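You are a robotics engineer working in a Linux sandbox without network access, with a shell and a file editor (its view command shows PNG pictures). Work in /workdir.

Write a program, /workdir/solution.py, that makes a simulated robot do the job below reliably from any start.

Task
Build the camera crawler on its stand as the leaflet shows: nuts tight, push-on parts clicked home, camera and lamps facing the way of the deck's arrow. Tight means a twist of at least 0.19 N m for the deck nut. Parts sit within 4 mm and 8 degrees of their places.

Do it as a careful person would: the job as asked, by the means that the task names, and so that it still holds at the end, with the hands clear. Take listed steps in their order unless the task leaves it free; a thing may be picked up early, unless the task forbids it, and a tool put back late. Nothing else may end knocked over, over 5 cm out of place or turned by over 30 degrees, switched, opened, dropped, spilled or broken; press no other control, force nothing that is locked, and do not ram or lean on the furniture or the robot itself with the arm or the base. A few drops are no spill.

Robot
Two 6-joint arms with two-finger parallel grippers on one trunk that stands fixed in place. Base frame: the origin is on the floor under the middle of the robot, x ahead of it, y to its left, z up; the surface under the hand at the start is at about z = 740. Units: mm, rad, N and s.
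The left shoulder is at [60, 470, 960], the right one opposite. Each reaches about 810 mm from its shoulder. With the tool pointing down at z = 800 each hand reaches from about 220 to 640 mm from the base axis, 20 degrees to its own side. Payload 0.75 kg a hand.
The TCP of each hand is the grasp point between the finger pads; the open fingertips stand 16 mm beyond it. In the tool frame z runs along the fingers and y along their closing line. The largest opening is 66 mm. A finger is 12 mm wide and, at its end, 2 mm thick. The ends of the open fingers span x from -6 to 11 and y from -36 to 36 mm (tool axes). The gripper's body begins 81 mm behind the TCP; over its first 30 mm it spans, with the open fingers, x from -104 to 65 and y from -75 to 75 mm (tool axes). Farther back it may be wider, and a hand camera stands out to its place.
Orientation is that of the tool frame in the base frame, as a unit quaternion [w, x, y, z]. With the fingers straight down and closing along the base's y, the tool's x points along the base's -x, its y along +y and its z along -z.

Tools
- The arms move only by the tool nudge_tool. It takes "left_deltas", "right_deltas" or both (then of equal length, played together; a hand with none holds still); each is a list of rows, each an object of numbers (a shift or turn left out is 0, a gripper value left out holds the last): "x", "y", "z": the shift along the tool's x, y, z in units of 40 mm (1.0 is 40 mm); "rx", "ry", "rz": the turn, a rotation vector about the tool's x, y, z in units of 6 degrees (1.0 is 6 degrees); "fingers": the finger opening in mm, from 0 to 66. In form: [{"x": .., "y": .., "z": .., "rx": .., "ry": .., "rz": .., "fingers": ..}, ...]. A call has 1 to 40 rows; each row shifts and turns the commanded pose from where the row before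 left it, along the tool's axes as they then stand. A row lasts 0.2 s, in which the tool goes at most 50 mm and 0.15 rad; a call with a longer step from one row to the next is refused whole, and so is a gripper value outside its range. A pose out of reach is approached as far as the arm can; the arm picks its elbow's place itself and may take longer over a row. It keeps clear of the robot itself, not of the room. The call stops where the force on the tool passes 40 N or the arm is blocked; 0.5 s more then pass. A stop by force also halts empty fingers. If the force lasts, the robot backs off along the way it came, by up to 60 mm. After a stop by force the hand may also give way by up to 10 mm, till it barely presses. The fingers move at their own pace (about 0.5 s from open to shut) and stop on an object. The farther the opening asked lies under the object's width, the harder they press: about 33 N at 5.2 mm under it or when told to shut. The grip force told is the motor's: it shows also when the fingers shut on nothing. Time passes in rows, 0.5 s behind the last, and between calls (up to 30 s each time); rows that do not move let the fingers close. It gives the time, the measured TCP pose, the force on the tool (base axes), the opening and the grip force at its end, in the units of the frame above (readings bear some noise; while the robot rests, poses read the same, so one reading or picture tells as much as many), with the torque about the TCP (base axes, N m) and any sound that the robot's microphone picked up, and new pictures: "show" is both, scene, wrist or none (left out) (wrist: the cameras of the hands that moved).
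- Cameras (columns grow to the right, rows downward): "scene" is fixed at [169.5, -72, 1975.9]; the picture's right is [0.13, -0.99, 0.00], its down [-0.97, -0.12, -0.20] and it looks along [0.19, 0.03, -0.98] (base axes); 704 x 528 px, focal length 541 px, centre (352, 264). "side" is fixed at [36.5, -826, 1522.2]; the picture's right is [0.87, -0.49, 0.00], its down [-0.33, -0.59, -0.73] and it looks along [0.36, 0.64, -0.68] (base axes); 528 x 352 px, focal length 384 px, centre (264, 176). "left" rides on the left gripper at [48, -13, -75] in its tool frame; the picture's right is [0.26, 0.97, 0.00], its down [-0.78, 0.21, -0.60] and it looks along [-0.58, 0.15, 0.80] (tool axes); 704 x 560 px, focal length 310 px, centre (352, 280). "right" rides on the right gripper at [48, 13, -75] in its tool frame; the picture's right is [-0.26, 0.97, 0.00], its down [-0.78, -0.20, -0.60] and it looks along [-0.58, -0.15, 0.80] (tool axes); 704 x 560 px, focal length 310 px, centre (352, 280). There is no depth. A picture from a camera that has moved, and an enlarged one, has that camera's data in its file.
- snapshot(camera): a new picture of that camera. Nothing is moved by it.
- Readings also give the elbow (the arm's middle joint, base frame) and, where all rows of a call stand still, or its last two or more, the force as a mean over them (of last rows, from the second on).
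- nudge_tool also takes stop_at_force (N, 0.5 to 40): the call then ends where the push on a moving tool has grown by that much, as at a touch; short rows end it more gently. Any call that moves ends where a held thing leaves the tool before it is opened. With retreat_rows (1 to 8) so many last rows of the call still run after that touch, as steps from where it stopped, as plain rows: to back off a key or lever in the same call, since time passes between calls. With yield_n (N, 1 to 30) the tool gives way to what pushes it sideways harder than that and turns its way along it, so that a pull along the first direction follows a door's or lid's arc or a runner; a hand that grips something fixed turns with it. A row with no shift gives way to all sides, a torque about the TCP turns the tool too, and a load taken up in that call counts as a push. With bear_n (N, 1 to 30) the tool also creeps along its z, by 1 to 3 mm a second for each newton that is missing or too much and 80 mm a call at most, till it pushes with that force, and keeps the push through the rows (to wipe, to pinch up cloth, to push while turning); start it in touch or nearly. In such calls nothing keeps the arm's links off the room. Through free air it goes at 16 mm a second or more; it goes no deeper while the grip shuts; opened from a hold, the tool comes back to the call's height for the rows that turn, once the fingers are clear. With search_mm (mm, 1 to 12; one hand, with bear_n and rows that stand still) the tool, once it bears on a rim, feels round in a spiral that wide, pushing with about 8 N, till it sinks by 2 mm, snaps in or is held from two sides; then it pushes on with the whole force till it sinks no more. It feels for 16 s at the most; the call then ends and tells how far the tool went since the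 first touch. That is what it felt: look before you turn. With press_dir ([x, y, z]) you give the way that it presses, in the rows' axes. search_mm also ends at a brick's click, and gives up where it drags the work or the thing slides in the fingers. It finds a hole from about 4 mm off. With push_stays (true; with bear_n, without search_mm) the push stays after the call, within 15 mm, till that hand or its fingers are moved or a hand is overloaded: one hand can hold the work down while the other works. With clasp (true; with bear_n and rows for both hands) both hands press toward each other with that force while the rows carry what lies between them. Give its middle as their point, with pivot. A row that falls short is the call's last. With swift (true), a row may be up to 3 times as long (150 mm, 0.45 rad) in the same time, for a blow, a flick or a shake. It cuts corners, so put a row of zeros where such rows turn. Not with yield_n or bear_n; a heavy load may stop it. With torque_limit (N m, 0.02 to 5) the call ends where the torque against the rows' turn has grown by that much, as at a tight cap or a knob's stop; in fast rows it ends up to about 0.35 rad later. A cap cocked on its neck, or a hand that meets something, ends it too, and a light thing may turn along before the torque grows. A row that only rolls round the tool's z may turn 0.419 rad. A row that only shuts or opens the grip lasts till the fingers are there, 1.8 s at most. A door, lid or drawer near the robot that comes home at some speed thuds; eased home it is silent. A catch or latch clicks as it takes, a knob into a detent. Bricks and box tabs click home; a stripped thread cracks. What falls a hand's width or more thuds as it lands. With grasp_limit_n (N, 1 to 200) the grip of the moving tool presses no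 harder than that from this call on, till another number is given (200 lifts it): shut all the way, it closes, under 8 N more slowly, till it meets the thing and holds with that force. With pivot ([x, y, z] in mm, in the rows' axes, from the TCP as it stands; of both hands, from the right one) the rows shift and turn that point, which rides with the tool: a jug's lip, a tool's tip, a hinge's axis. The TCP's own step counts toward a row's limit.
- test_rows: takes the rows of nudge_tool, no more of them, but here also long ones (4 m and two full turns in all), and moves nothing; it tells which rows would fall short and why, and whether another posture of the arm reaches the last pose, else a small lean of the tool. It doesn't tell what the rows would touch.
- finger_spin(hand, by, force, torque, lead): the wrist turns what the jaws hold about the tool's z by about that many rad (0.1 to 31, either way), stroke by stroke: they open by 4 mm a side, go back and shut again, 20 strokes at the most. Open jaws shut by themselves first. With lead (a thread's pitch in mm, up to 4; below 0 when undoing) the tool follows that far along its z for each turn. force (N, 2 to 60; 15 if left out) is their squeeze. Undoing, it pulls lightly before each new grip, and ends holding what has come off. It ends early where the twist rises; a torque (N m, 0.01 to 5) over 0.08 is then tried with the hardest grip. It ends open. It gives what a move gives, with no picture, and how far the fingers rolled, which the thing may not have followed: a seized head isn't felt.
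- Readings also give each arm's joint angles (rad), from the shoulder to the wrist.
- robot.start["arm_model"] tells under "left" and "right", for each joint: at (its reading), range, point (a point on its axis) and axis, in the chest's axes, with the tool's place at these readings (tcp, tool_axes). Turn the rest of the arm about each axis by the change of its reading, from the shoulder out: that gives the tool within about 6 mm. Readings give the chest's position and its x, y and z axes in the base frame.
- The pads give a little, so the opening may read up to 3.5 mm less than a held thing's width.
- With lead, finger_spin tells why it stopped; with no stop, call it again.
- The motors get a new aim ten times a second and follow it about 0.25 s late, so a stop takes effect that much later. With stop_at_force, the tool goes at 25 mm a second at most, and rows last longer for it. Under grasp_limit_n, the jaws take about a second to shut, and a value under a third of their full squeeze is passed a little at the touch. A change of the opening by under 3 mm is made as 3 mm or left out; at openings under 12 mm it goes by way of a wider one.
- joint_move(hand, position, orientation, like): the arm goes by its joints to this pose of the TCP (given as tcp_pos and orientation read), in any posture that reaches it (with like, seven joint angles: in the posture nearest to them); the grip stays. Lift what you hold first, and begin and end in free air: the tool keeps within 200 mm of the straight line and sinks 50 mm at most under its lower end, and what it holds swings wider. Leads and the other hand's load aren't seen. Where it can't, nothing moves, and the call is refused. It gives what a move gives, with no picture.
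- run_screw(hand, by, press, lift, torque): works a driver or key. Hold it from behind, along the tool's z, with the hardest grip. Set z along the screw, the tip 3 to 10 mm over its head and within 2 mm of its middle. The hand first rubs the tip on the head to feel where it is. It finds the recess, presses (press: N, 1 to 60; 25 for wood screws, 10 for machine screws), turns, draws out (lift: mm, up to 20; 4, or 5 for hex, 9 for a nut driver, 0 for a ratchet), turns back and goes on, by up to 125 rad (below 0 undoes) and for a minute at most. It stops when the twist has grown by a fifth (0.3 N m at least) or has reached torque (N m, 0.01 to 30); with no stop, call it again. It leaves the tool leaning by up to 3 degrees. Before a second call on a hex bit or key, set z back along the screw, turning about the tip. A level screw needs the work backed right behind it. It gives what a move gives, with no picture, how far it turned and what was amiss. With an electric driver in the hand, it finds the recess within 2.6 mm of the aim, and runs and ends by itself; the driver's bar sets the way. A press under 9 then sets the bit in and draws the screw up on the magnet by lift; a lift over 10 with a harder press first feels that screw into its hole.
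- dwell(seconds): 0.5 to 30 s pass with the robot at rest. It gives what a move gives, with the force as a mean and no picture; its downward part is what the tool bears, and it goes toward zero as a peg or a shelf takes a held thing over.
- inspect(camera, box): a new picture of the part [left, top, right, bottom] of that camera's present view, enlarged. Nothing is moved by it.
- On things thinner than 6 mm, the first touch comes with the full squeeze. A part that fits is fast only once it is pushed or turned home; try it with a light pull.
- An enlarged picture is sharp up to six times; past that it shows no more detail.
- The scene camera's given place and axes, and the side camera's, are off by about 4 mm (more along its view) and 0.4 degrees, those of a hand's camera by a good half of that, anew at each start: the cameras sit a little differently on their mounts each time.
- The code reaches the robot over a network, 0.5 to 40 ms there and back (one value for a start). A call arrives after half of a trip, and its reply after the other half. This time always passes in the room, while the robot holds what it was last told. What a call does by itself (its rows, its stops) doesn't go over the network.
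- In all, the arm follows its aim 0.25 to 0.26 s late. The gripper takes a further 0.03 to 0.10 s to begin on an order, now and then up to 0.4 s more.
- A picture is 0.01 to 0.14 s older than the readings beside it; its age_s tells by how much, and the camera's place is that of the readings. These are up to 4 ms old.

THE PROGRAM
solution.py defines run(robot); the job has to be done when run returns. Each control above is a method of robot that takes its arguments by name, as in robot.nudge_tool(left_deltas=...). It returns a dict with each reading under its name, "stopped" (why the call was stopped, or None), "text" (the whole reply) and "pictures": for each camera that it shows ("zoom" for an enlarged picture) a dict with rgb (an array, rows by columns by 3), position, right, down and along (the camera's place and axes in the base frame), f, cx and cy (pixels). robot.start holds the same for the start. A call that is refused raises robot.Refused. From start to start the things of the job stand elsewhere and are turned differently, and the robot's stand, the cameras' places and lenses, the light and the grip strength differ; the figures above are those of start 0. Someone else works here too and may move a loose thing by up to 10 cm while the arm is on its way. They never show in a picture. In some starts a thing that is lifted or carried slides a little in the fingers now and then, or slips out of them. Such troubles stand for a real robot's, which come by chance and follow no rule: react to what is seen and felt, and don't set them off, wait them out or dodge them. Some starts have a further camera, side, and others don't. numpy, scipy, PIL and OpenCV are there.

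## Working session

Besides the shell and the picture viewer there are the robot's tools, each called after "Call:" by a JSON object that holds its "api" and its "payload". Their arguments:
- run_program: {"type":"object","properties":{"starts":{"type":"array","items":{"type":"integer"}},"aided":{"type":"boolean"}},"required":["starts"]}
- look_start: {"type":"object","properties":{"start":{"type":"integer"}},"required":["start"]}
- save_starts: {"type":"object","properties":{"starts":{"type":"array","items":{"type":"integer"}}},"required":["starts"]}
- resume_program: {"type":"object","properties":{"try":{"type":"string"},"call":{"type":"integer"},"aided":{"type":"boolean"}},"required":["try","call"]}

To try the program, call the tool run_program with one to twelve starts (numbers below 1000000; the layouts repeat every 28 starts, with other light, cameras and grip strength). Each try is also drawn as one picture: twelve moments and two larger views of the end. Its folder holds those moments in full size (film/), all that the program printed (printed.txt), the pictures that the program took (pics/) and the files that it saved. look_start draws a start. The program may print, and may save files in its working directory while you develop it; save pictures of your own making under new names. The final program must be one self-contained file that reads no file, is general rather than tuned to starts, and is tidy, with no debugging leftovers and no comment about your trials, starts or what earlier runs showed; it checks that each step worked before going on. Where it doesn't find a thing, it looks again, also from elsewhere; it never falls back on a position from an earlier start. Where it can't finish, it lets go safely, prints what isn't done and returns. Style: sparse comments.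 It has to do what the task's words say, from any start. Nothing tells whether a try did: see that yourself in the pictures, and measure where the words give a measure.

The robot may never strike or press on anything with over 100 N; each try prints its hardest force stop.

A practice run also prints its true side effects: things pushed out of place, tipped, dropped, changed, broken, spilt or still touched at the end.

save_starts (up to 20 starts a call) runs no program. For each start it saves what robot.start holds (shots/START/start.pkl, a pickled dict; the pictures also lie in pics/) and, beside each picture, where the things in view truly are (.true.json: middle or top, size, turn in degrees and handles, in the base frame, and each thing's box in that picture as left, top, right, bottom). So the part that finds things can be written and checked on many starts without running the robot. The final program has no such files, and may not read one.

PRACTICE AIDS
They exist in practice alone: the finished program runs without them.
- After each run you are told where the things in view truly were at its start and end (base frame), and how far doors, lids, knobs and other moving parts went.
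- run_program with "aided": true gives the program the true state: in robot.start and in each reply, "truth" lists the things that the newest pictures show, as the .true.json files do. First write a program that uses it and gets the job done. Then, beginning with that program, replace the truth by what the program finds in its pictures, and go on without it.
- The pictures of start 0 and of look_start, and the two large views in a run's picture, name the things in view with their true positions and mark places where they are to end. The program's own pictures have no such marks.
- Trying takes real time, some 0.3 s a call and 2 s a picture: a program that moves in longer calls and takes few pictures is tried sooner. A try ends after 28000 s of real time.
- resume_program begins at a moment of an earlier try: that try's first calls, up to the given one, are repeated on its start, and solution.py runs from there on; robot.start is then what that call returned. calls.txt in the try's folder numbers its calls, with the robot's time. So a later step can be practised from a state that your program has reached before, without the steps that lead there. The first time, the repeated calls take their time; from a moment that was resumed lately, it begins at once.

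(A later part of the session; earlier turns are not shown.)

```bash
cd /workdir/dev; cat p5_arm.py
```

```text
# ---------------------------------------------------------------- the arms

FRICTION = np.array([4.5, 13.5, 6.0, 3.0, 1.8, 5.0]) / 1000
STIFFNESS = np.array([75, 265, 200, 55, 100, 12]) * 1000.0
SLIP = np.array([1.6, 2.7, 3.0, 1.2, 1.8, 1.6]) / 1000
JOINT_SETS = np.array(list(itertools.product((0, 1), repeat=6)))
WIDEST = 66.0
BLADES = Shape([hull([(x, side * (33 + y), z) for xs, ys, z in (((-1.4, 8.8), (0, 0.8), 16.5), ((-20.4, 18.7), (5.3, 26), -36))
                      for x in xs for y in ys], BLACK) for side in BOTH], 1.0)
BLADES.edges = BLADES.edges[BLADES.edges[:, 2] > -25]


class Trouble(Exception):
    """A step did not go as planned."""


@lru_cache
def finger_shape(opening):
    """What the fingers hide from their camera."""
    solids, y = [], opening / 2
    for s in BOTH:
        levels = (((-2.4, 9.8), (-0.5, 1.8), 17.5), ((-27, 23), (6, 29), -52))
        solids += [hull([(x, s * (y + t), z) for xs, ts, z in levels for x in xs for t in ts], FINGER),
                   rod((22, s * (y + 5), -48), (22, s * (y + 24), -48), 10.5, FINGER),
                   box((-24, 24), (s * (y + 6), s * (y + 28)), (-82, -52), FINGER)]
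    return Shape(solids, 50)


def zoom_box(view, points):
    """The smallest box of the picture's own shape that holds the points, as far as the picture does."""
    uv = np.clip(view.pixels(points), 0, view.size)
    half = view.size * np.clip((np.ptp(uv, axis=0) / view.size).max(), 1 / 6, 1) / 2
    middle = np.clip((uv.min(0) + uv.max(0)) / 2, half, view.size - half)
    return [float(x) for x in np.r_[middle - half, middle + half]]


class Arm:
    """Moves one arm in true joint angles, which are the readings plus offsets."""

    def __init__(self, robot, side):
        self.robot, self.side = robot, side
        self.lens = View.of(robot.start["pictures"][side])
        self.offsets, self.drift, self.gains = np.zeros(6), np.zeros(3), np.ones(3)
        self.load = self.hold = self.pick = self.plainness = self.snapped = None
        self.read(robot.start)
        self.mount = self.told_mount = frame((47.63, -12.65 * SIDES[side], -75), self.pose[:3, :3].T @ self.lens.T[:3, :3])
        self.drift = (self.lens.T @ inv(self.mount))[:3, 3] - self.pose[:3, 3]
        self.read(robot.start)
        self.aim = self.joints.copy()
        self.way, self.bias, self.lag = np.zeros((3, 6))
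        self.opening, self.adrift = WIDEST, False

    def read(self, reply):
        w, x, y, z = reply[self.side + "_orientation"]
        told = frame(reply[self.side + "_tcp_pos"] + self.drift, Rotation.from_quat([x, y, z, w]).as_matrix())
        joints = inverse(self.side, told)
        if np.isnan(joints).any():
            joints = np.delete(reply[self.side + "_joint angles"], 2) * np.where([1, 0, 0, 1, 0, 1], -SIDES[self.side], 1)
        self.joints, self.width, self.reply = joints, reply[self.side + "_grip_width"], reply
        self.force = np.array(reply[self.side + "_ft_force"])  #D
        self.snapped = self.snapped or "snap" in reply["text"].partition("heard:")[2].partition("\n")[0]

    @property
    def q(self):
        return self.joints + self.offsets

    @property
    def pose(self):
        return forward(self.side, self.q)

    @property
    def holding(self):
        return self.width > self.load.kind.widths[self.pick.grip] - 6

    def solve(self, T):
        q = inverse(self.side, T)
        if np.isnan(q).any():
            raise Trouble("a pose is out of reach")
        if q.ndim == 1 and abs(q[5] - self.q[5]) > 5 and abs(q[5]) > 3:
            q[5] -= 2 * np.pi * np.sign(q[5])
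        return q

    def rows_to(self, aim):
        aim = np.clip(aim, LOWEST, HIGHEST)
        for n in itertools.count(max(1, int(np.abs(aim - self.aim).max() / 0.14))):
            poses = [forward(self.side, q) for q in np.linspace(self.aim, aim, n + 1)]
            steps = np.array([gap(a, b) for a, b in zip(poses, poses[1:])])
            if np.linalg.norm(steps[:, :3], axis=1).max() < 42 and np.linalg.norm(steps[:, 3:], axis=1).max() < 0.14:
                self.aim = aim
                return [row_between(a, b) for a, b in zip(poses, poses[1:])]

    def send(self, rows, **options):
        while rows:
            self.read(self.robot.nudge_tool(**{self.side + "_deltas": rows[:40]}, **options))
            trace("nudge", self, len(rows), options)  #D
            rows = rows[40:]
            if self.reply["stopped"] or "out of reach" in self.reply["text"] or "search_mm" in options:
                self.aim, self.adrift = self.joints + self.bias, True
                if not options:
                    raise Trouble(f"the {self.side} arm was stopped: {self.reply['stopped'] or 'out of reach'}")
                break

    def push(self, force, tip):
        """Push straight down at the tip, a point in the tool's frame."""
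        down = -force * EZ
        ahead = jacobian(self.side, self.q).T @ np.r_[down, np.cross(self.pose[:3, :3] @ tip, down)] / STIFFNESS
        self.send(self.rows_to(self.joints + self.bias + ahead + np.clip(ahead, -FRICTION, FRICTION)) + [{}] * 4)

    def press(self, most, tip, lowest):
        """Push down ever harder, till something snaps, the force is the most allowed or the tip has sunk to that height."""
        force, level = 5, apply(self.pose, tip)[2]
        for _ in range(16):
            self.push(force, tip)
            before, level = level, apply(self.pose, tip)[2]
            trace("say", "push", force, level - lowest, self.force, self.width)  #D
            if self.snapped or level < lowest or (force == most and before - level < 1):
                break
            force = min(force + 4 * (before - level < 1.5), most)
        self.follow([self.q], free=False)

    def feel(self, force, search):
        """Feel round for a way down."""
        self.send([{}] * 5, bear_n=force, search_mm=search, press_dir=[float(x) for x in -self.pose[2, :3]])

    def roll(self, by, **options):
        """Turn only the last joint; gives the twist against it."""
        self.send(self.rows_to(self.aim + by * np.eye(6)[5]) + [{}] * 3, **options)
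        return -float(self.reply[self.side + "_wrist_torque"] @ self.pose[:3, 2])

    def anchor(self):
        """In free air, make the robot's commanded pose the one that is reckoned with here."""
        if self.adrift:
            T = forward(self.side, self.joints + self.bias)
            x, y, z, w = Rotation.from_matrix(T[:3, :3]).as_quat()
            before = self.pose  #D
            aim, like = self.joints + self.bias, self.reply[self.side + "_joint angles"]
            self.read(self.robot.joint_move(hand=self.side, position=(T[:3, 3] - self.drift).tolist(),
                                            orientation=[float(w), float(x), float(y), float(z)], like=list(like)))
            trace("say", "anchor", mmdeg(gap(before, self.pose)), (self.bias * 1e3).round())  #D
            self.aim, self.adrift = aim, False

    def follow(self, path, free=True, opening=None):
        """Go through these joint angles, aiming ahead of each joint's friction; then ease off."""
        rows, last = [], self.q
        for q in path:
            way = np.sign(q - last) * (np.abs(q - last) > 1e-4)
            self.way = np.where(way != 0, way, self.way)
            rows += self.rows_to(q - self.offsets + self.bias + way * FRICTION)
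            last = q
        rows += [{}, {}] + self.rows_to(q - self.offsets + self.bias)
        if opening is not None and opening != self.opening:
            self.opening = rows[0]["fingers"] = float(opening)
        self.send(rows)
        self.lag = q - self.q
        if free:
            self.learn()

    def learn(self):
        self.bias, self.lag = self.bias + 0.5 * self.lag, np.zeros(6)

    def line(self, T, **options):
        """Go straight to the pose."""
        start = self.pose
        step = gap(start, T)
        n = 1 + int(max(norm(step[:3]) / 25, norm(step[3:]) / 0.1))
        self.follow([self.solve(moved(start, step * (i + 1) / n)) for i in range(n)], **options)

    def miss(self, T):
        step = gap(self.pose, T)
        return max(norm(step[:3]), 60 * norm(step[3:]))

    def trim(self, T, tip=PAD, upward=0.3):
        """Make a small move toward the pose with only those joints that are worth moving; tells whether any were.
        What counts is the place of the tip, a point in the tool's frame, and its height only by that share."""
        lever = np.eye(6)
        lever[:3, 3:] = -skew(self.pose[:3, :3] @ tip)
        weights = np.array([[1], [1], [upward], [50], [50], [50]]) * lever
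        J, miss = weights @ jacobian(self.side, self.q), weights @ gap(self.pose, T)
        steps = np.linalg.pinv(J * JOINT_SETS[:, None], 1e-6) @ miss * JOINT_SETS
        slips = np.linalg.norm(J, axis=0) * SLIP * JOINT_SETS * np.where(steps * self.way > 0, 0.5, 1)
        step = steps[np.argmin(((steps @ J.T - miss) ** 2 + slips ** 2).sum(1))]
        if step.any():
            self.follow([self.q + step / 2, self.q + step])
        return bool(step.any())

    def reach(self, T, within=0.7, tries=4, tip=PAD, upward=0.3):
        """Go straight to the pose and correct what is left."""
        if self.miss(T) > 6:
            self.line(T)
        for _ in range(tries):
            off = (apply(T, tip) - apply(self.pose, tip)) * (1, 1, upward)
            trace("reach", off, gap(self.pose, T))  #D
            if max(norm(off), 40 * norm(gap(self.pose, T)[3:])) < within or not self.trim(T, tip, upward):
                break

    def grip(self, opening):
        self.opening = float(opening)
        self.send([{"fingers": self.opening}])

    def camera(self, joints=None):
        return forward(self.side, (self.joints if joints is None else joints) + self.offsets) @ self.mount

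    def picture(self, points=None):
        """A view from the hand, enlarged round the points, and the joint readings that go with it."""
        if points is None:
            picture = self.robot.snapshot(camera=self.side)["pictures"][self.side]
        else:
            whole = View(self.lens.rgb, self.lens.f, *self.lens.centre, self.camera())
            picture = self.robot.inspect(camera=self.side, box=zoom_box(whole, points))["pictures"]["zoom"]
        view = View.of(picture, self.gains)
        joints = inverse(self.side, view.T @ inv(self.told_mount))
        view.joints = self.joints if np.isnan(joints).any() else joints
        view.T = self.camera(view.joints)
        view.hand = view.T @ inv(self.mount)
        view.hidden = [(finger_shape(round(self.width)), view.hand)]
        return view

    def find_fingers(self, views):
        """Set the camera's mount by the open fingers in its views."""
        views = [View(v.rgb, v.f, *v.centre, self.told_mount) for v in views]
        prior = spread(2, 0.25)
        starts = [seek(v, BLADES, np.eye(4), prior, (), 5, depths=(-2.5, 0, 2.5)) for v in views[:3]]
        found = fit(views, BLADES, np.eye(4), prior, spans=(4, 2), start=max(starts, key=lambda f: f.score).T)
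        trace("fingers", self.side, found.score, gap(np.eye(4), found.T))  #D
        if found.score > 0.3:
            self.mount = inv(found.T) @ self.told_mount


Sighting = namedtuple("Sighting", "arm joints thing seen info")


def sighting(arm, view, thing, found, prior):
    """What a fit tells of the thing's pose before the camera, apart from the prior and with the slop of the arm."""
    back = np.kron(np.eye(2), view.T[:3, :3].T)
    doubt = np.linalg.inv(found.info - 0.9 * prior) + np.linalg.inv(spread(*((0.5, 0.15) if arm else (1.0, 0.5))))
    return Sighting(arm, view.joints if arm else view.T, thing, inv(view.T) @ found.T,
                    np.linalg.cholesky(np.linalg.inv(back @ doubt @ back.T)).T)


def calibrate(arms, sightings, flat):
    """Solve for joint offsets, camera mounts, the scene camera's error and the poses of the things seen."""
    things = list(dict.fromkeys(s.thing for s in sightings))
    sizes = np.concatenate([np.r_[[0.03] * 6, [0.3] * 3, [0.3 * DEG] * 3]] * 2 + [[4, 4, 7, 0.007, 0.007, 0.007]] +
                           [[20, 20, 0.2, 0.001, 0.001, 0.2] if t in flat else [20, 20, 10, 0.2, 0.2, 0.2] for t in things])

    def unpack(x):
        x = (x * sizes).reshape(-1, 6)
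        mounts = [moved(shift(z=10), x[2 * i + 1]) @ shift(z=-10) @ arm.mount for i, arm in enumerate(arms)]
        return (x[0], x[2]), mounts, moved(np.eye(4), x[4]), [moved(t.T, step) for t, step in zip(things, x[5:])]

    def misses(x):
        offsets, mounts, scene, poses = unpack(x)
        out = []
        for s in sightings:
            i = arms.index(s.arm) if s.arm else None
            eye = forward(s.arm.side, s.joints + offsets[i]) @ mounts[i] if s.arm else s.joints @ scene
            out.append(s.info @ gap(s.seen, inv(eye) @ poses[things.index(s.thing)]))
        return np.r_[np.ravel(out), x]

    result = least_squares(misses, np.zeros(len(sizes)), loss="soft_l1", f_scale=1.5, max_nfev=25, ftol=1e-4)
    offsets, mounts, scene, poses = unpack(result.x)
    trace("calibrate", np.abs(result.fun[:6 * len(sightings)]).reshape(-1, 6).max(1), (result.x * sizes)[:30].reshape(-1, 6) * [1e3, 1e3, 1e3, 1e3, 1e3, 1e3])  #D
    for arm, offset, mount in zip(arms, offsets, mounts):
        arm.offsets, arm.mount = offset, mount
    for thing, T in zip(things, poses):
        thing.T = T
    return scene
```

```bash
cd /workdir/dev; cat p7_plan.py
```

```text
# ---------------------------------------------------------------- planning

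RELAY = 7.0
SWING = 75.0
TABS = np.array([(i * 44, j * 32.4, 54.4) for i, j in grid(BOTH, BOTH)])
SKEWS = (0, -15, 15, -30, 30)
HELD_ABOVE = {BUMPER: 14.0, NUT: 6.0}


class Seat(Thing):
    """A part in its place on the crawler; depth is how far it goes into what takes it."""

    def __init__(self, step, kind, base, place, depth):
        super().__init__(kind, base.T @ place)
        self.on_stand = place if base.on_stand is None else base.on_stand @ place
        self.step, self.base, self.depth = step, base, depth
        self.push_on, self.filled, self.fast, self.done = 6 < step < 10, False, False, False

    @property
    def entry(self):
        return self.T @ shift(z=HELD_ABOVE.get(self.kind, 0))


def seats_on(stand):
    chassis = Seat(2, CHASSIS, stand, shift(z=46), 10)
    deck = Seat(5, DECK, chassis, shift(z=43.8), 17.5)
    return [chassis,
            *(Seat(3, WHEEL, chassis, shift(i * 78, j * 25, 24) @ turn(EZ, 90 - 90 * j), 16) for i in BOTH for j in BOTH),
            Seat(4, BATTERY, chassis, shift(z=27.5), 12),
            *(Seat(4, BUMPER, chassis, shift(i * 113, 0, 10), 15.5) for i in BOTH),
            deck,
            *(Seat(6, NUT, deck, shift(i * 50, 0, 4), 13.5) for i in BOTH),
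            Seat(7, RECEIVER, deck, shift(-83, 0, 16), 6),
            Seat(7, CAMERA, deck, shift(z=4), 18),
            *(Seat(8, LAMP, deck, shift(82, j * 30, 4), 11) for j in BOTH),
            *(Seat(9, ANTENNA, deck, shift(-86, j * 38, 4), 11.5) for j in BOTH),
            *(Seat(10, BAR, deck, shift(0, j * 40, 4), 11.2) for j in BOTH)]


def block_points(xs, ys, zs, pitch):
    axes = [np.linspace(a, b, 2 + int(abs(b - a) / pitch)) for a, b in (xs, ys, zs)]
    points = np.array(list(itertools.product(*axes)))
    return points[((points == points.min(0)) | (points == points.max(0))).any(1)]


BLOCKS = (((-28, 28), (-76, 76), (-112, -81)), ((28, 66), (-30, 30), (-115, -62)),
          ((-106, -55), (-26, 26), (-153, -92)), ((-40, 40), (-40, 40), (-235, -112)))
BODY = np.vstack([block_points(*block, pitch) for block, pitch in zip(BLOCKS, (14, 14, 14, 22))])
BODY_CORNERS = np.vstack([block_points(*block, 55) for block in BLOCKS])


@lru_cache
def finger_points(opening):
    points = []
    for back in (0, 3, 6, 10, 14, 19, 25, 32, 40, 50, 60, 72, 84, 96):
        xs = np.linspace(max(-1.6 - 0.37 * back, -27), min(9 + 0.2 * back, 23) + 10 * (55 < back < 75), 4 + back // 14)
        ys = np.linspace(min(0.09 * back, 5), min(1.6 + 0.47 * back, 28), 2 + back // 25)
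        points += [(x, s * (opening / 2 + y), 16.5 - back) for x in xs for y in ys for s in BOTH]
    return np.array(points)


def spread_out(poses, points):
    return points @ np.swapaxes(poses[..., :3, :3], -1, -2) + poses[..., None, :3, 3]


def crowding(terrain, tools, opening):
    """The cost of how near the gripper comes to the terrain in these poses; infinite where it does more than brush it."""
    fingers, body = spread_out(tools, finger_points(round(opening))), spread_out(tools, BODY)
    least = terrain.room(fingers, 1)
    cost = np.where((least > -0.6) & (terrain.room(body, 9) > 4), 6.0 * (least < 1.2), np.inf)
    return cost + 2.0 * (terrain.room(fingers, 3) < 1.2) + 0.6 * (terrain.room(fingers, 6) < 1.2) + (terrain.room(body, 18) < 12)


def strain(arm, tools, lift=0.0):
    """The cost of the arm's posture for these poses; infinite where it can't take them, or can't rise so far from them."""
    q = inverse(arm.side, tools) - arm.offsets
    bend, wrist = q[..., 2] - ELBOW_BEND, q[..., 4]
    tilt = np.arccos(np.clip(-tools[..., 2, 2], -1, 1))
    cost = 2.2 * tilt ** 2 + 30 * np.maximum(0.6 - bend, 0) ** 2 + 25 * np.maximum(0.6 - wrist, 0) ** 2 + 0.02 * q[..., 5] ** 2
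    able = (bend > 0.3) & (bend < 2.45) & (wrist > 0.3) & (wrist < 2.05) & (np.abs(q[..., 3]) < 2) & (np.abs(q[..., 5]) < 2.92)
    if lift:
        q = inverse(arm.side, shift(z=lift) @ tools) - arm.offsets
        able &= (q[..., 2] - ELBOW_BEND > 0.22) & (q[..., 4] > 0.22) & (np.abs(q[..., 5]) < 3)
    return np.where(able, cost, np.inf)


def raised(arm, T, height):
    """The pose lifted, and drawn in or stood up as far as the arm then needs."""
    T = shift(z=height) @ T
    out = unit((T[:3, 3] - shoulder(arm.side)) * (1, 1, 0))
    for _ in range(60):
        q = inverse(arm.side, T) - arm.offsets
        if not q[2] - ELBOW_BEND > 0.28:
            T = frame(-4 * out) @ T
        elif q[4] < 0.28 or abs(q[3]) > 2.1:
            T = moved(T, np.r_[0, 0, 0, np.cross(EZ, out) * 0.04])
        else:
            break
    return T


@lru_cache(maxsize=None)
def clears(kind, hold, opening, up):
    """Whether the open gripper, at this pose on the thing, clears the thing itself, also on its way up."""
    points = apply(np.reshape(hold, (4, 4)), np.vstack([finger_points(opening), BODY]))
    points = np.vstack([points + h * unit(up) for h in ((0, 8, 18, 30, 50) if any(up) else (0,))])
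    points = points[np.linalg.norm(points - kind.shape.middle, axis=1) < kind.shape.reach + 3]
    return bool(len(points) == 0 or kind.shape.distance(points).min() > 0.9)


@lru_cache
def sound_grips(kind):
    return np.array([clears(kind, tuple(T.ravel()), round(width + 3), (0, 0, 0)) for T, width in zip(kind.grips, kind.widths)])


def way_up(tool):
    """The way out of a grip: upward, square to the closing line."""
    return unit(EZ - tool[2, 1] * tool[:3, 1])


def grips_at(kind, places, skews=(0,)):
    """For each way to hold a thing at these places from above: the place, the grip, the thing's pose, the tool's and a cost.
    Skewed fingers turn the thing as they shut."""
    parts = (np.array(places).reshape(-1, 1, 4, 4) @ kind.twins).reshape(-1, 4, 4)
    rise = np.einsum("pi,gij->pgj", parts[:, 2, :3], kind.grips[:, :3, :3])
    p, g = np.nonzero((rise[..., 2] < 0.1) & (np.abs(rise[..., 1]) < 0.62) & sound_grips(kind))
    p, g, skew = np.repeat(p, len(skews)), np.repeat(g, len(skews)), np.tile(skews, len(p))
    tools = parts[p] @ kind.grips[g] @ frame(PAD)
    tools[:, :3, :3] = Rotation.from_rotvec(np.outer(skew * DEG, EZ)).as_matrix() @ tools[:, :3, :3]
    tools = tools @ frame(-PAD)
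    corners = np.array([(x, y, z) for xs, ys, z in (((-1.6, 9), (-12, 12), 16.5), ((-28, 66), (-30, 30), -62),
                                                    ((-106, 28), (-30, 30), -92)) for x, y in grid(xs, ys)])
    k = (tools[:, 2, :3] @ corners.T + tools[:, 2, 3:]).min(1, initial=1e9) > TABLE + 1.5
    costs = 6 * tools[:, 2, 1] ** 2 + kind.grip_costs[g] + (skew / 14) ** 2
    return p[k] // len(kind.twins), g[k], parts[p[k]], tools[k], costs[k]


def access(terrain, kind, grip, part, tool, letting_go=False):
    """The cost of getting the open gripper to that grip or away from it, and the opening to do it with."""
    hold, up = tuple((inv(part) @ tool).round(2).ravel()), tuple(np.round(4 * way_up(tool) @ part[:3, :3]))
    poses, best = np.array([tool, frame(30 * way_up(tool)) @ tool]), (np.inf, WIDEST)
    for spare, cost in ((14, 0), (24, 0.1), (7, 0.7), (3.4, 1.5))[:3 + letting_go]:
        opening = round(min(WIDEST, kind.widths[grip] + spare))
        if cost < best[0]:
            cost += crowding(terrain, poses, opening).max()
            if cost < best[0] and clears(kind, hold, opening, up):
                best = cost, opening
    return best


Option = namedtuple("Option", "arm grip hold part tool")


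class Options:
    """The ways in which the arms could hold a thing at some places, with costs that are checked when needed."""

    def __init__(self, arms, kind, places, terrain, seated=False, skews=(0,)):
        self.arms, self.kind, self.terrain, self.seated = arms, kind, terrain, seated
        place, grip, part, tool, costs = grips_at(kind, places, skews)
        costs = np.array([strain(arm, tool, 30) for arm in arms]) + costs
        k = np.flatnonzero(np.isfinite(costs).any(0))
        costs[:, k[terrain.room(spread_out(tool[k], BODY_CORNERS), 9) <= 4]] = np.inf
        self.arm, k = np.nonzero(np.isfinite(costs))
        self.place, self.grip, self.part, self.tool = place[k], grip[k], part[k], tool[k]
        self.cost, self.checked = costs[self.arm, k], np.zeros(len(k), bool)
        self.hold = self.arm * len(kind.grips) + self.grip

    def check(self, i):
        """Add the cost of crowding to that option, once; tells whether it rose."""
        if self.checked[i]:
            return False
        extra = access(self.terrain, self.kind, self.grip[i], self.part[i], self.tool[i], self.seated)[0]
        self.cost[i] += extra
        self.checked[i] = True
        return extra > 0

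    def least(self):
        while len(self.cost) and self.check(self.cost.argmin()):
            pass
        return self.cost.min(initial=np.inf)

    def by_hold(self):
        for i in np.flatnonzero(self.cost < self.least() + RELAY):
            self.check(i)
        return least_by(self.hold, len(self.arms) * len(self.kind.grips), self.cost)[0]

    def __getitem__(self, i):
        return Option(self.arms[self.arm[i]], self.grip[i], self.hold[i], self.part[i], self.tool[i])


def least_by(group, count, costs):
    """For each group its least cost and the index that has it."""
    best, which = np.full(count, np.inf), np.zeros(count, int)
    np.minimum.at(best, group, costs)
    k = np.flatnonzero(costs == best[group])
    which[group[k]] = k
    return best, which


Route = namedtuple("Route", "cost pick put relays")


def best_route(start, goal, last=None, earlier=None, relays=(0,)):
    """The cheapest chain of grips from start to goal, by way of so many places: the last, and earlier ones. Gives its first leg."""
    holds = len(start.arms) * len(start.kind.grips)
    between = [None, last] + [earlier or last] * max(relays)
    relays = [n for n in relays if all(len(options.cost) for options in between[1:n + 1])]
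    while len(start.cost) and relays:
        levels, rests = [least_by(goal.hold, holds, goal.cost)], [None]
        for way in between[1:max(relays) + 1]:
            rests.append(least_by(way.place, way.place.max() + 1, way.cost + levels[-1][0][way.hold]))
            levels.append(least_by(way.hold, holds, RELAY + way.cost + rests[-1][0][way.place]))
        totals = np.array([start.cost + levels[n][0][start.hold] for n in relays])
        n, i = np.unravel_index(totals.argmin(), totals.shape)
        if not np.isfinite(totals[n, i]):
            break
        links, hold = [(start, i)], start.hold[i]
        for level in range(relays[n], 0, -1):
            down = levels[level][1][hold]
            up = rests[level][1][between[level].place[down]]
            links += [(between[level], down), (between[level], up)]
            hold = between[level].hold[up]
        links.append((goal, levels[0][1][hold]))
        if not any([options.check(k) for options, k in links]):
            return Route(totals[n, i], start[i], links[1][0][links[1][1]], relays[n])
    return None


def cost_of(route):
    return route.cost if route else 100.0


def free_places(arms, kind, terrain, ground):
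    """Poses on clear, level ground in which a thing of that kind can be put down: some for both arms, some roomy for each."""
    def clearance(free):
        return 4 * cv2.distanceTransform(free.astype(np.uint8), cv2.DIST_L2, 5)

    radius = max(np.linalg.norm(apply(rest, kind.shape.skin)[:, :2], axis=1).max() for rest in kind.lays)
    heights, spots = cv2.dilate(terrain.heights, np.ones((3, 3)))[::4, ::4], []
    for level in (TABLE, TABLE + 9):
        flat, roomy = clearance((np.abs(heights - level) < 1) & ground[::4, ::4]), clearance(heights < level + 10)
        spots += [(*(AREA_LO + (4 * i, 4 * j)), level, flat[i, j], roomy[i, j]) for i, j in np.argwhere(flat > radius + 6)
                  if i % 3 == j % 3 == 0]
    if not spots:
        return []
    spots, picked = np.array(spots), []
    far = np.array([np.linalg.norm(spots[:, :2] - shoulder(arm.side)[:2], axis=1) for arm in arms])
    tight = 2 * np.maximum(radius + 20 - spots[:, 3], 0) + 2 * np.maximum(radius + 45 - spots[:, 4], 0)
    for cost, count in ((far.max(0), 7), *((np.abs(d - 450) + 0.1 * far.max(0) - np.minimum(spots[:, 4], 130), 4) for d in far)):
        cost = cost + tight
        for _ in range(count):
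            picked.append(spots[cost.argmin(), :3])
            cost[np.linalg.norm(spots[:, :2] - picked[-1][:2], axis=1) < 60] += 1000
    ways = []
    for way in (S @ rest for rest in kind.lays for S in spins(30)):
        if not ways or np.abs((way @ kind.twins)[:, None, :3, :3] - np.array(ways)[:, :3, :3]).max((2, 3)).min() > 0.02:
            ways.append(way)
    return [frame(spot) @ way for spot in picked for way in ways]


def clear_path(arm, terrain, goal, opening):
    """Joint waypoints to the goal pose that keep the hand and its load off the terrain."""
    points = np.vstack([finger_points(round(max(opening, arm.width)))[::3], BODY])
    if arm.load:
        points = np.vstack([points, apply(arm.hold, arm.load.shape.skin[::3])])

    def room(a, b):
        n = 2 + int(np.abs((b - a) * (550, 500, 450, 250, 250, 120)).max() / 12)
        return terrain.room(spread_out(np.array([forward(arm.side, q) for q in np.linspace(a, b, n)]), points), 18).min()

    ends, best = ((arm.pose, arm.q), (goal, arm.solve(goal))), (-np.inf, None)
    for level in (0, 830, 870, 910, 950, 1000, 1060, 1130):
        ups = [inverse(arm.side, raised(arm, T, level - T[2, 3])) if level > T[2, 3] + 8 else q for T, q in ends]
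        if not np.isnan(ups).any():
            path = [up for up, (_, q) in zip(ups, ends) if up is not q] + [ends[1][1]]
            best = max(best, (room(*ups), path), key=lambda b: b[0])
            if best[0] > 22:
                break
    if best[0] < -5:
        raise Trouble("there is no clear path")
    return best[1]


def towed(T, tab, goals):
    """The stand's poses when that tab is drawn straight to each of the goals; it swings round like a trailer."""
    lever, ways = complex(*(T[:3, :3] @ tab)[:2]), (goals - apply(T, tab)[:2]) @ (1, 1j)
    before = np.angle(ways / lever)
    after = 2 * np.arctan(np.tan(before / 2) * np.exp(-abs(ways * lever) / (SWING ** 2 + abs(lever) ** 2)))
    poses = np.tile(T, (len(goals), 1, 1))
    poses[:, :3, :3] = Rotation.from_rotvec(np.outer(before - after, EZ)).as_matrix() @ T[:3, :3]
    poses[:, :2, 3] = goals - (poses[:, :3, :3] @ tab)[:, :2]
    return poses


def towing_way(T, tab, goal):
    start = apply(T, tab)[:2]
    return towed(T, tab, np.linspace(start, goal, 2 + int(norm(goal - start) / 20)))


def best_tow(arms, terrain, way, tab):
    """The arm, the grip and the tool's poses that draw the stand farthest along that way; None if it can't be brought to its end."""
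    best = (np.inf, None)
    for _, grip, pose, tool, cost in zip(*grips_at(STAND, way[:1])):
        path = way @ inv(way[0]) @ tool
        for arm in arms if norm(apply(tool, PAD) - apply(way[0], tab)) < 5 else ():
            costs = cost + strain(arm, path, 25)
            costs[1:][np.abs(np.diff(inverse(arm.side, path)[:, 5])) > 1] = np.inf
            if np.isfinite(costs[:2]).all():
                costs += access(terrain, STAND, grip, pose, tool)[0] + crowding(terrain, path, STAND.widths[grip] + 12)
                n = np.isfinite(np.cumsum(costs)).sum()
                if n >= min(4, len(way)):
                    best = min(best, (costs[:n].mean() + 20 * (1 - n / len(way)) + 5 * (n < len(way)), (arm, grip, path[:n])),
                               key=lambda b: b[0])
    done = best[1] and len(best[1][2])
    return best[1] if done and (done == len(way) or best_tow(arms, terrain, way[done - 1:], tab)) else None


def within(poses, points, xs, ys):
    """For each pose, whether any of the points lies over the rectangle of these half sizes round it."""
    local = (points[:, :2] - poses[:, None, :2, 3]) @ poses[:, :2, :2]
    return (np.abs(local) < (xs, ys)).all(-1).any(-1)


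def best_station(bench):
    """The pose of the stand in which the arms can build the crawler with the least handling, and the tab that tows it there."""
    arms, stand, terrain = bench.arms, bench.stand, bench.terrain_of_fixtures()
    goals = np.array(grid(range(250, 640, 18), range(-320, 400, 18)), float)
    stations = np.concatenate([[stand.T], *(towed(stand.T, tab, goals) for tab in TABS)])
    tabs = np.r_[TABS[:1], np.repeat(TABS, len(goals), 0)]
    foot = spread_out(stations, np.array([(x, y, 0) for x, y in grid(np.linspace(-85, 85, 9), (-48, 0, 48))]))
    free = (terrain.under(foot, 12) < TABLE + 1).all(1) & lookup(cv2.erode(bench.ground, np.ones((25, 25))), foot).all(1)
    free[0] = True
    stations, tabs = stations[free], tabs[free]
    ways = stations[:, :3, 3] - stand.T[:3, 3]
    pushed = np.maximum(-(ways * (tabs @ stand.T[:3, :3].T)).sum(1), 0) / 55
    costs = np.tile(np.r_[0, 4 + np.linalg.norm(ways[1:], axis=1) / 100 + pushed[1:] / 25], 2)
    stations, tabs = np.r_[stations, stations @ turn(EZ, 180)], np.r_[tabs, tabs]
    picks = {}
    for part in bench.parts:
        pick = bench.ways_to_take(part, bench.things()).by_hold()
        picks.setdefault(part.kind, []).append(np.minimum(pick, RELAY + min(pick.min(), 10)))
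        outline_points = apply(part.T, part.shape.skin[::1 + len(part.shape.skin) // 40])
        costs += (0.8 * RELAY + 30 * (pick.min() > 10)) * within(stations, outline_points, 150, 105)
    model = Thing(STAND, shift(500, 0, TABLE))
    seats = seats_on(model)
    for n, seat in enumerate(seats):
        built = Terrain([model, *seats[:n]])
        _, grips, poses, tools, fixed = grips_at(seat.kind, [seat.entry])
        fixed += [access(built, seat.kind, *option, True)[0] if option[2][2, 2] < (-0.99 if seat.kind is NUT else -0.45) else np.inf
                  for option in zip(grips, poses, tools)]
        k, best = np.isfinite(fixed), np.full((len(picks.get(seat.kind, [0])), len(stations)), 100.0)
        for arm, holds in zip(arms, np.split(np.array(picks.get(seat.kind, [np.zeros(2 * len(seat.kind.grips))])), 2, 1)):
            for tool, grip, cost in zip(inv(model.T) @ tools[k], grips[k], fixed[k]):
                best = np.minimum(best, strain(arm, stations @ tool, 30) + cost + holds[:, grip, None])
        costs += best.mean(0)
    rim = np.array([(x, y, 0) for x, y in grid(np.linspace(-85, 85, 18), (-48, 48))])
    for i in np.argsort(costs):
        trace("station", stations[i], costs[i], costs.min())  #D
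        if not (stations[i, :3, 3] - stand.T[:3, 3]).any():
            return stations[i], None
        way = towing_way(stand.T, tabs[i], apply(stations[i % (len(tabs) // 2)], tabs[i])[:2])
        if (terrain.under(spread_out(way[2:], rim), 4) < TABLE + 1).all() and best_tow(arms, terrain, way, tabs[i]):
            return stations[i], (tabs[i], apply(way[-1], tabs[i])[:2])


class Bench:
    """What stands where on the table, and the ways to get each part to its seat."""

    def __init__(self, arms):
        self.arms, self.loose, self.seats, self.station, self.tow, self.ground = arms, [], [], None, None, None
        self.shunned = {kind: np.zeros(len(arms) * len(kind.grips)) for kind in KINDS}

    @property
    def stand(self):
        return next(t for t in self.loose if t.kind is STAND)

    @property
    def parts(self):
        return [t for t in self.loose if t.kind not in (*FIXTURES, STAND)]

    def things(self, *but):
        return [t for t in self.loose + [s for s in self.seats if s.filled] if t not in but]

    def terrain_of_fixtures(self):
        return Terrain([t for t in self.loose if t.kind in FIXTURES])

    def missing(self, kind):
        return kind.count - sum(t.kind is kind for t in self.things())

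    def empty_seats(self, kind):
        return [s for s in self.seats if s.kind is kind and not s.filled]

    def plan_for(self, T):
        self.station = Thing(STAND, T)
        self.seats = seats_on(self.station)

    def move_crawler(self, T):
        self.stand.T = self.station.T = T
        for seat in self.seats:
            seat.T = T @ seat.on_stand

    def stand_way(self):
        return towing_way(self.stand.T, *self.tow) if self.tow else self.stand.T[None]

    def at_step(self, step):
        """What will stand on the table when that step begins."""
        gone = {STAND} | {s.kind for s in self.seats if s.step < step}
        return [t for t in self.loose if t.kind not in gone] + [self.station] + [s for s in self.seats if s.filled or s.step < step]

    def ways_to_take(self, part, things):
        terrain = Terrain([t for t in things if t is not part])
        options = Options(self.arms, part.kind, [part.T], terrain)
        if options.least() > 2.5 and part.kind not in (NUT, ANTENNA, BAR):
            options = Options(self.arms, part.kind, [part.T], terrain, skews=SKEWS)
        options.cost += self.shunned[part.kind][options.hold]
        return options

    def places(self, kind, things, away_from=None):
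        terrain, ground = Terrain(things), self.ground.copy()
        if away_from:
            cv2.circle(ground, (away_from.middle[:2] - AREA_LO).astype(int)[::-1].tolist(), 230, 0, -1)
        return Options(self.arms, kind, free_places(self.arms, kind, terrain, ground), terrain)

    def goal(self, seats):
        return Options(self.arms, seats[0].kind, [s.entry for s in seats], Terrain(self.at_step(seats[0].step)), True)

    def routes(self, parts, seats, things):
        """For each of the parts the best way to each of the seats, with these things standing round."""
        goals, between, table = [self.goal([seat]) for seat in seats], None, []
        for part in parts:
            start = self.ways_to_take(part, things)
            table.append([best_route(start, goal) for goal in goals])
            for n, goal in enumerate(goals):
                if cost_of(table[-1][n]) > RELAY + 1:
                    between = between or self.places(part.kind, [t for t in things if [t] != parts])
                    table[-1][n] = best_route(start, goal, between, relays=range(5))
        return table

    def pairs(self, kind, things):
        """Which loose part of that kind goes on which empty seat, and its route; the easiest first."""
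        parts, seats = [t for t in self.parts if t.kind is kind], self.empty_seats(kind)
        table = self.routes(parts, seats, things)
        chosen = zip(*linear_sum_assignment(np.reshape([cost_of(r) for row in table for r in row], (len(parts), len(seats)))))
        return sorted(((parts[i], seats[j], table[i][j]) for i, j in chosen), key=lambda pair: cost_of(pair[2]))

    def way_aside(self, part, seats, away_from=None):
        """The route by which the part can be laid ready for one of the seats, clear of the crawler and of the stand's way."""
        now = self.things(part)
        later = now + [Thing(STAND, T) for T in self.stand_way()] + [self.station] + [s for s in self.seats if s.step <= seats[0].step]
        return best_route(self.ways_to_take(part, now), self.goal(seats),
                          self.places(part.kind, later, away_from), self.places(part.kind, now), range(1, 6))

    def blockers(self, part):
        """The few loose parts that keep the hands from a good grip on this one."""
        def cost(without):
            return self.ways_to_take(part, self.things(*without)).least()

        near = [t for t in self.parts if t is not part and norm(t.middle - part.middle) < 330]
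        enough = cost(near) + 6
        if cost(()) <= enough:
            return []
        for thing in sorted(near, key=lambda t: (t.kind not in (ANTENNA, BAR), -norm(t.middle - part.middle))):
            if cost([t for t in near if t is not thing]) <= enough:
                near.remove(thing)
        return near

    def in_the_way(self, part, step):
        """Whether the stand, or the crawler up to that step, would meet the part."""
        way, points = self.stand_way(), apply(part.T, part.shape.skin)
        return bool(len(way) > 2 and within(way, points, 99, 62).any() or within(way[-1:], points, 100, 60).any()
                    or step > 2 and (Terrain([s for s in self.seats if s.step <= step]).under(points, 12) > TABLE + 1).any())

    def misplaced(self):
        """The parts, with their seats, that are in the way or are better moved before the crawler takes up the room."""
        found = []
        for kind, step in {s.kind: s.step for s in self.seats if not s.filled}.items():
            for part, seat, route in self.pairs(kind, self.at_step(step) + [s for s in self.seats if s.step == step > 2]):
                if self.in_the_way(part, step):
                    found.insert(0, (part, seat))
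                elif route is None or route.cost > 2 * RELAY and cost_of(self.way_aside(part, [seat])) < route.cost - 3:
                    found.append((part, seat))
        return found
```

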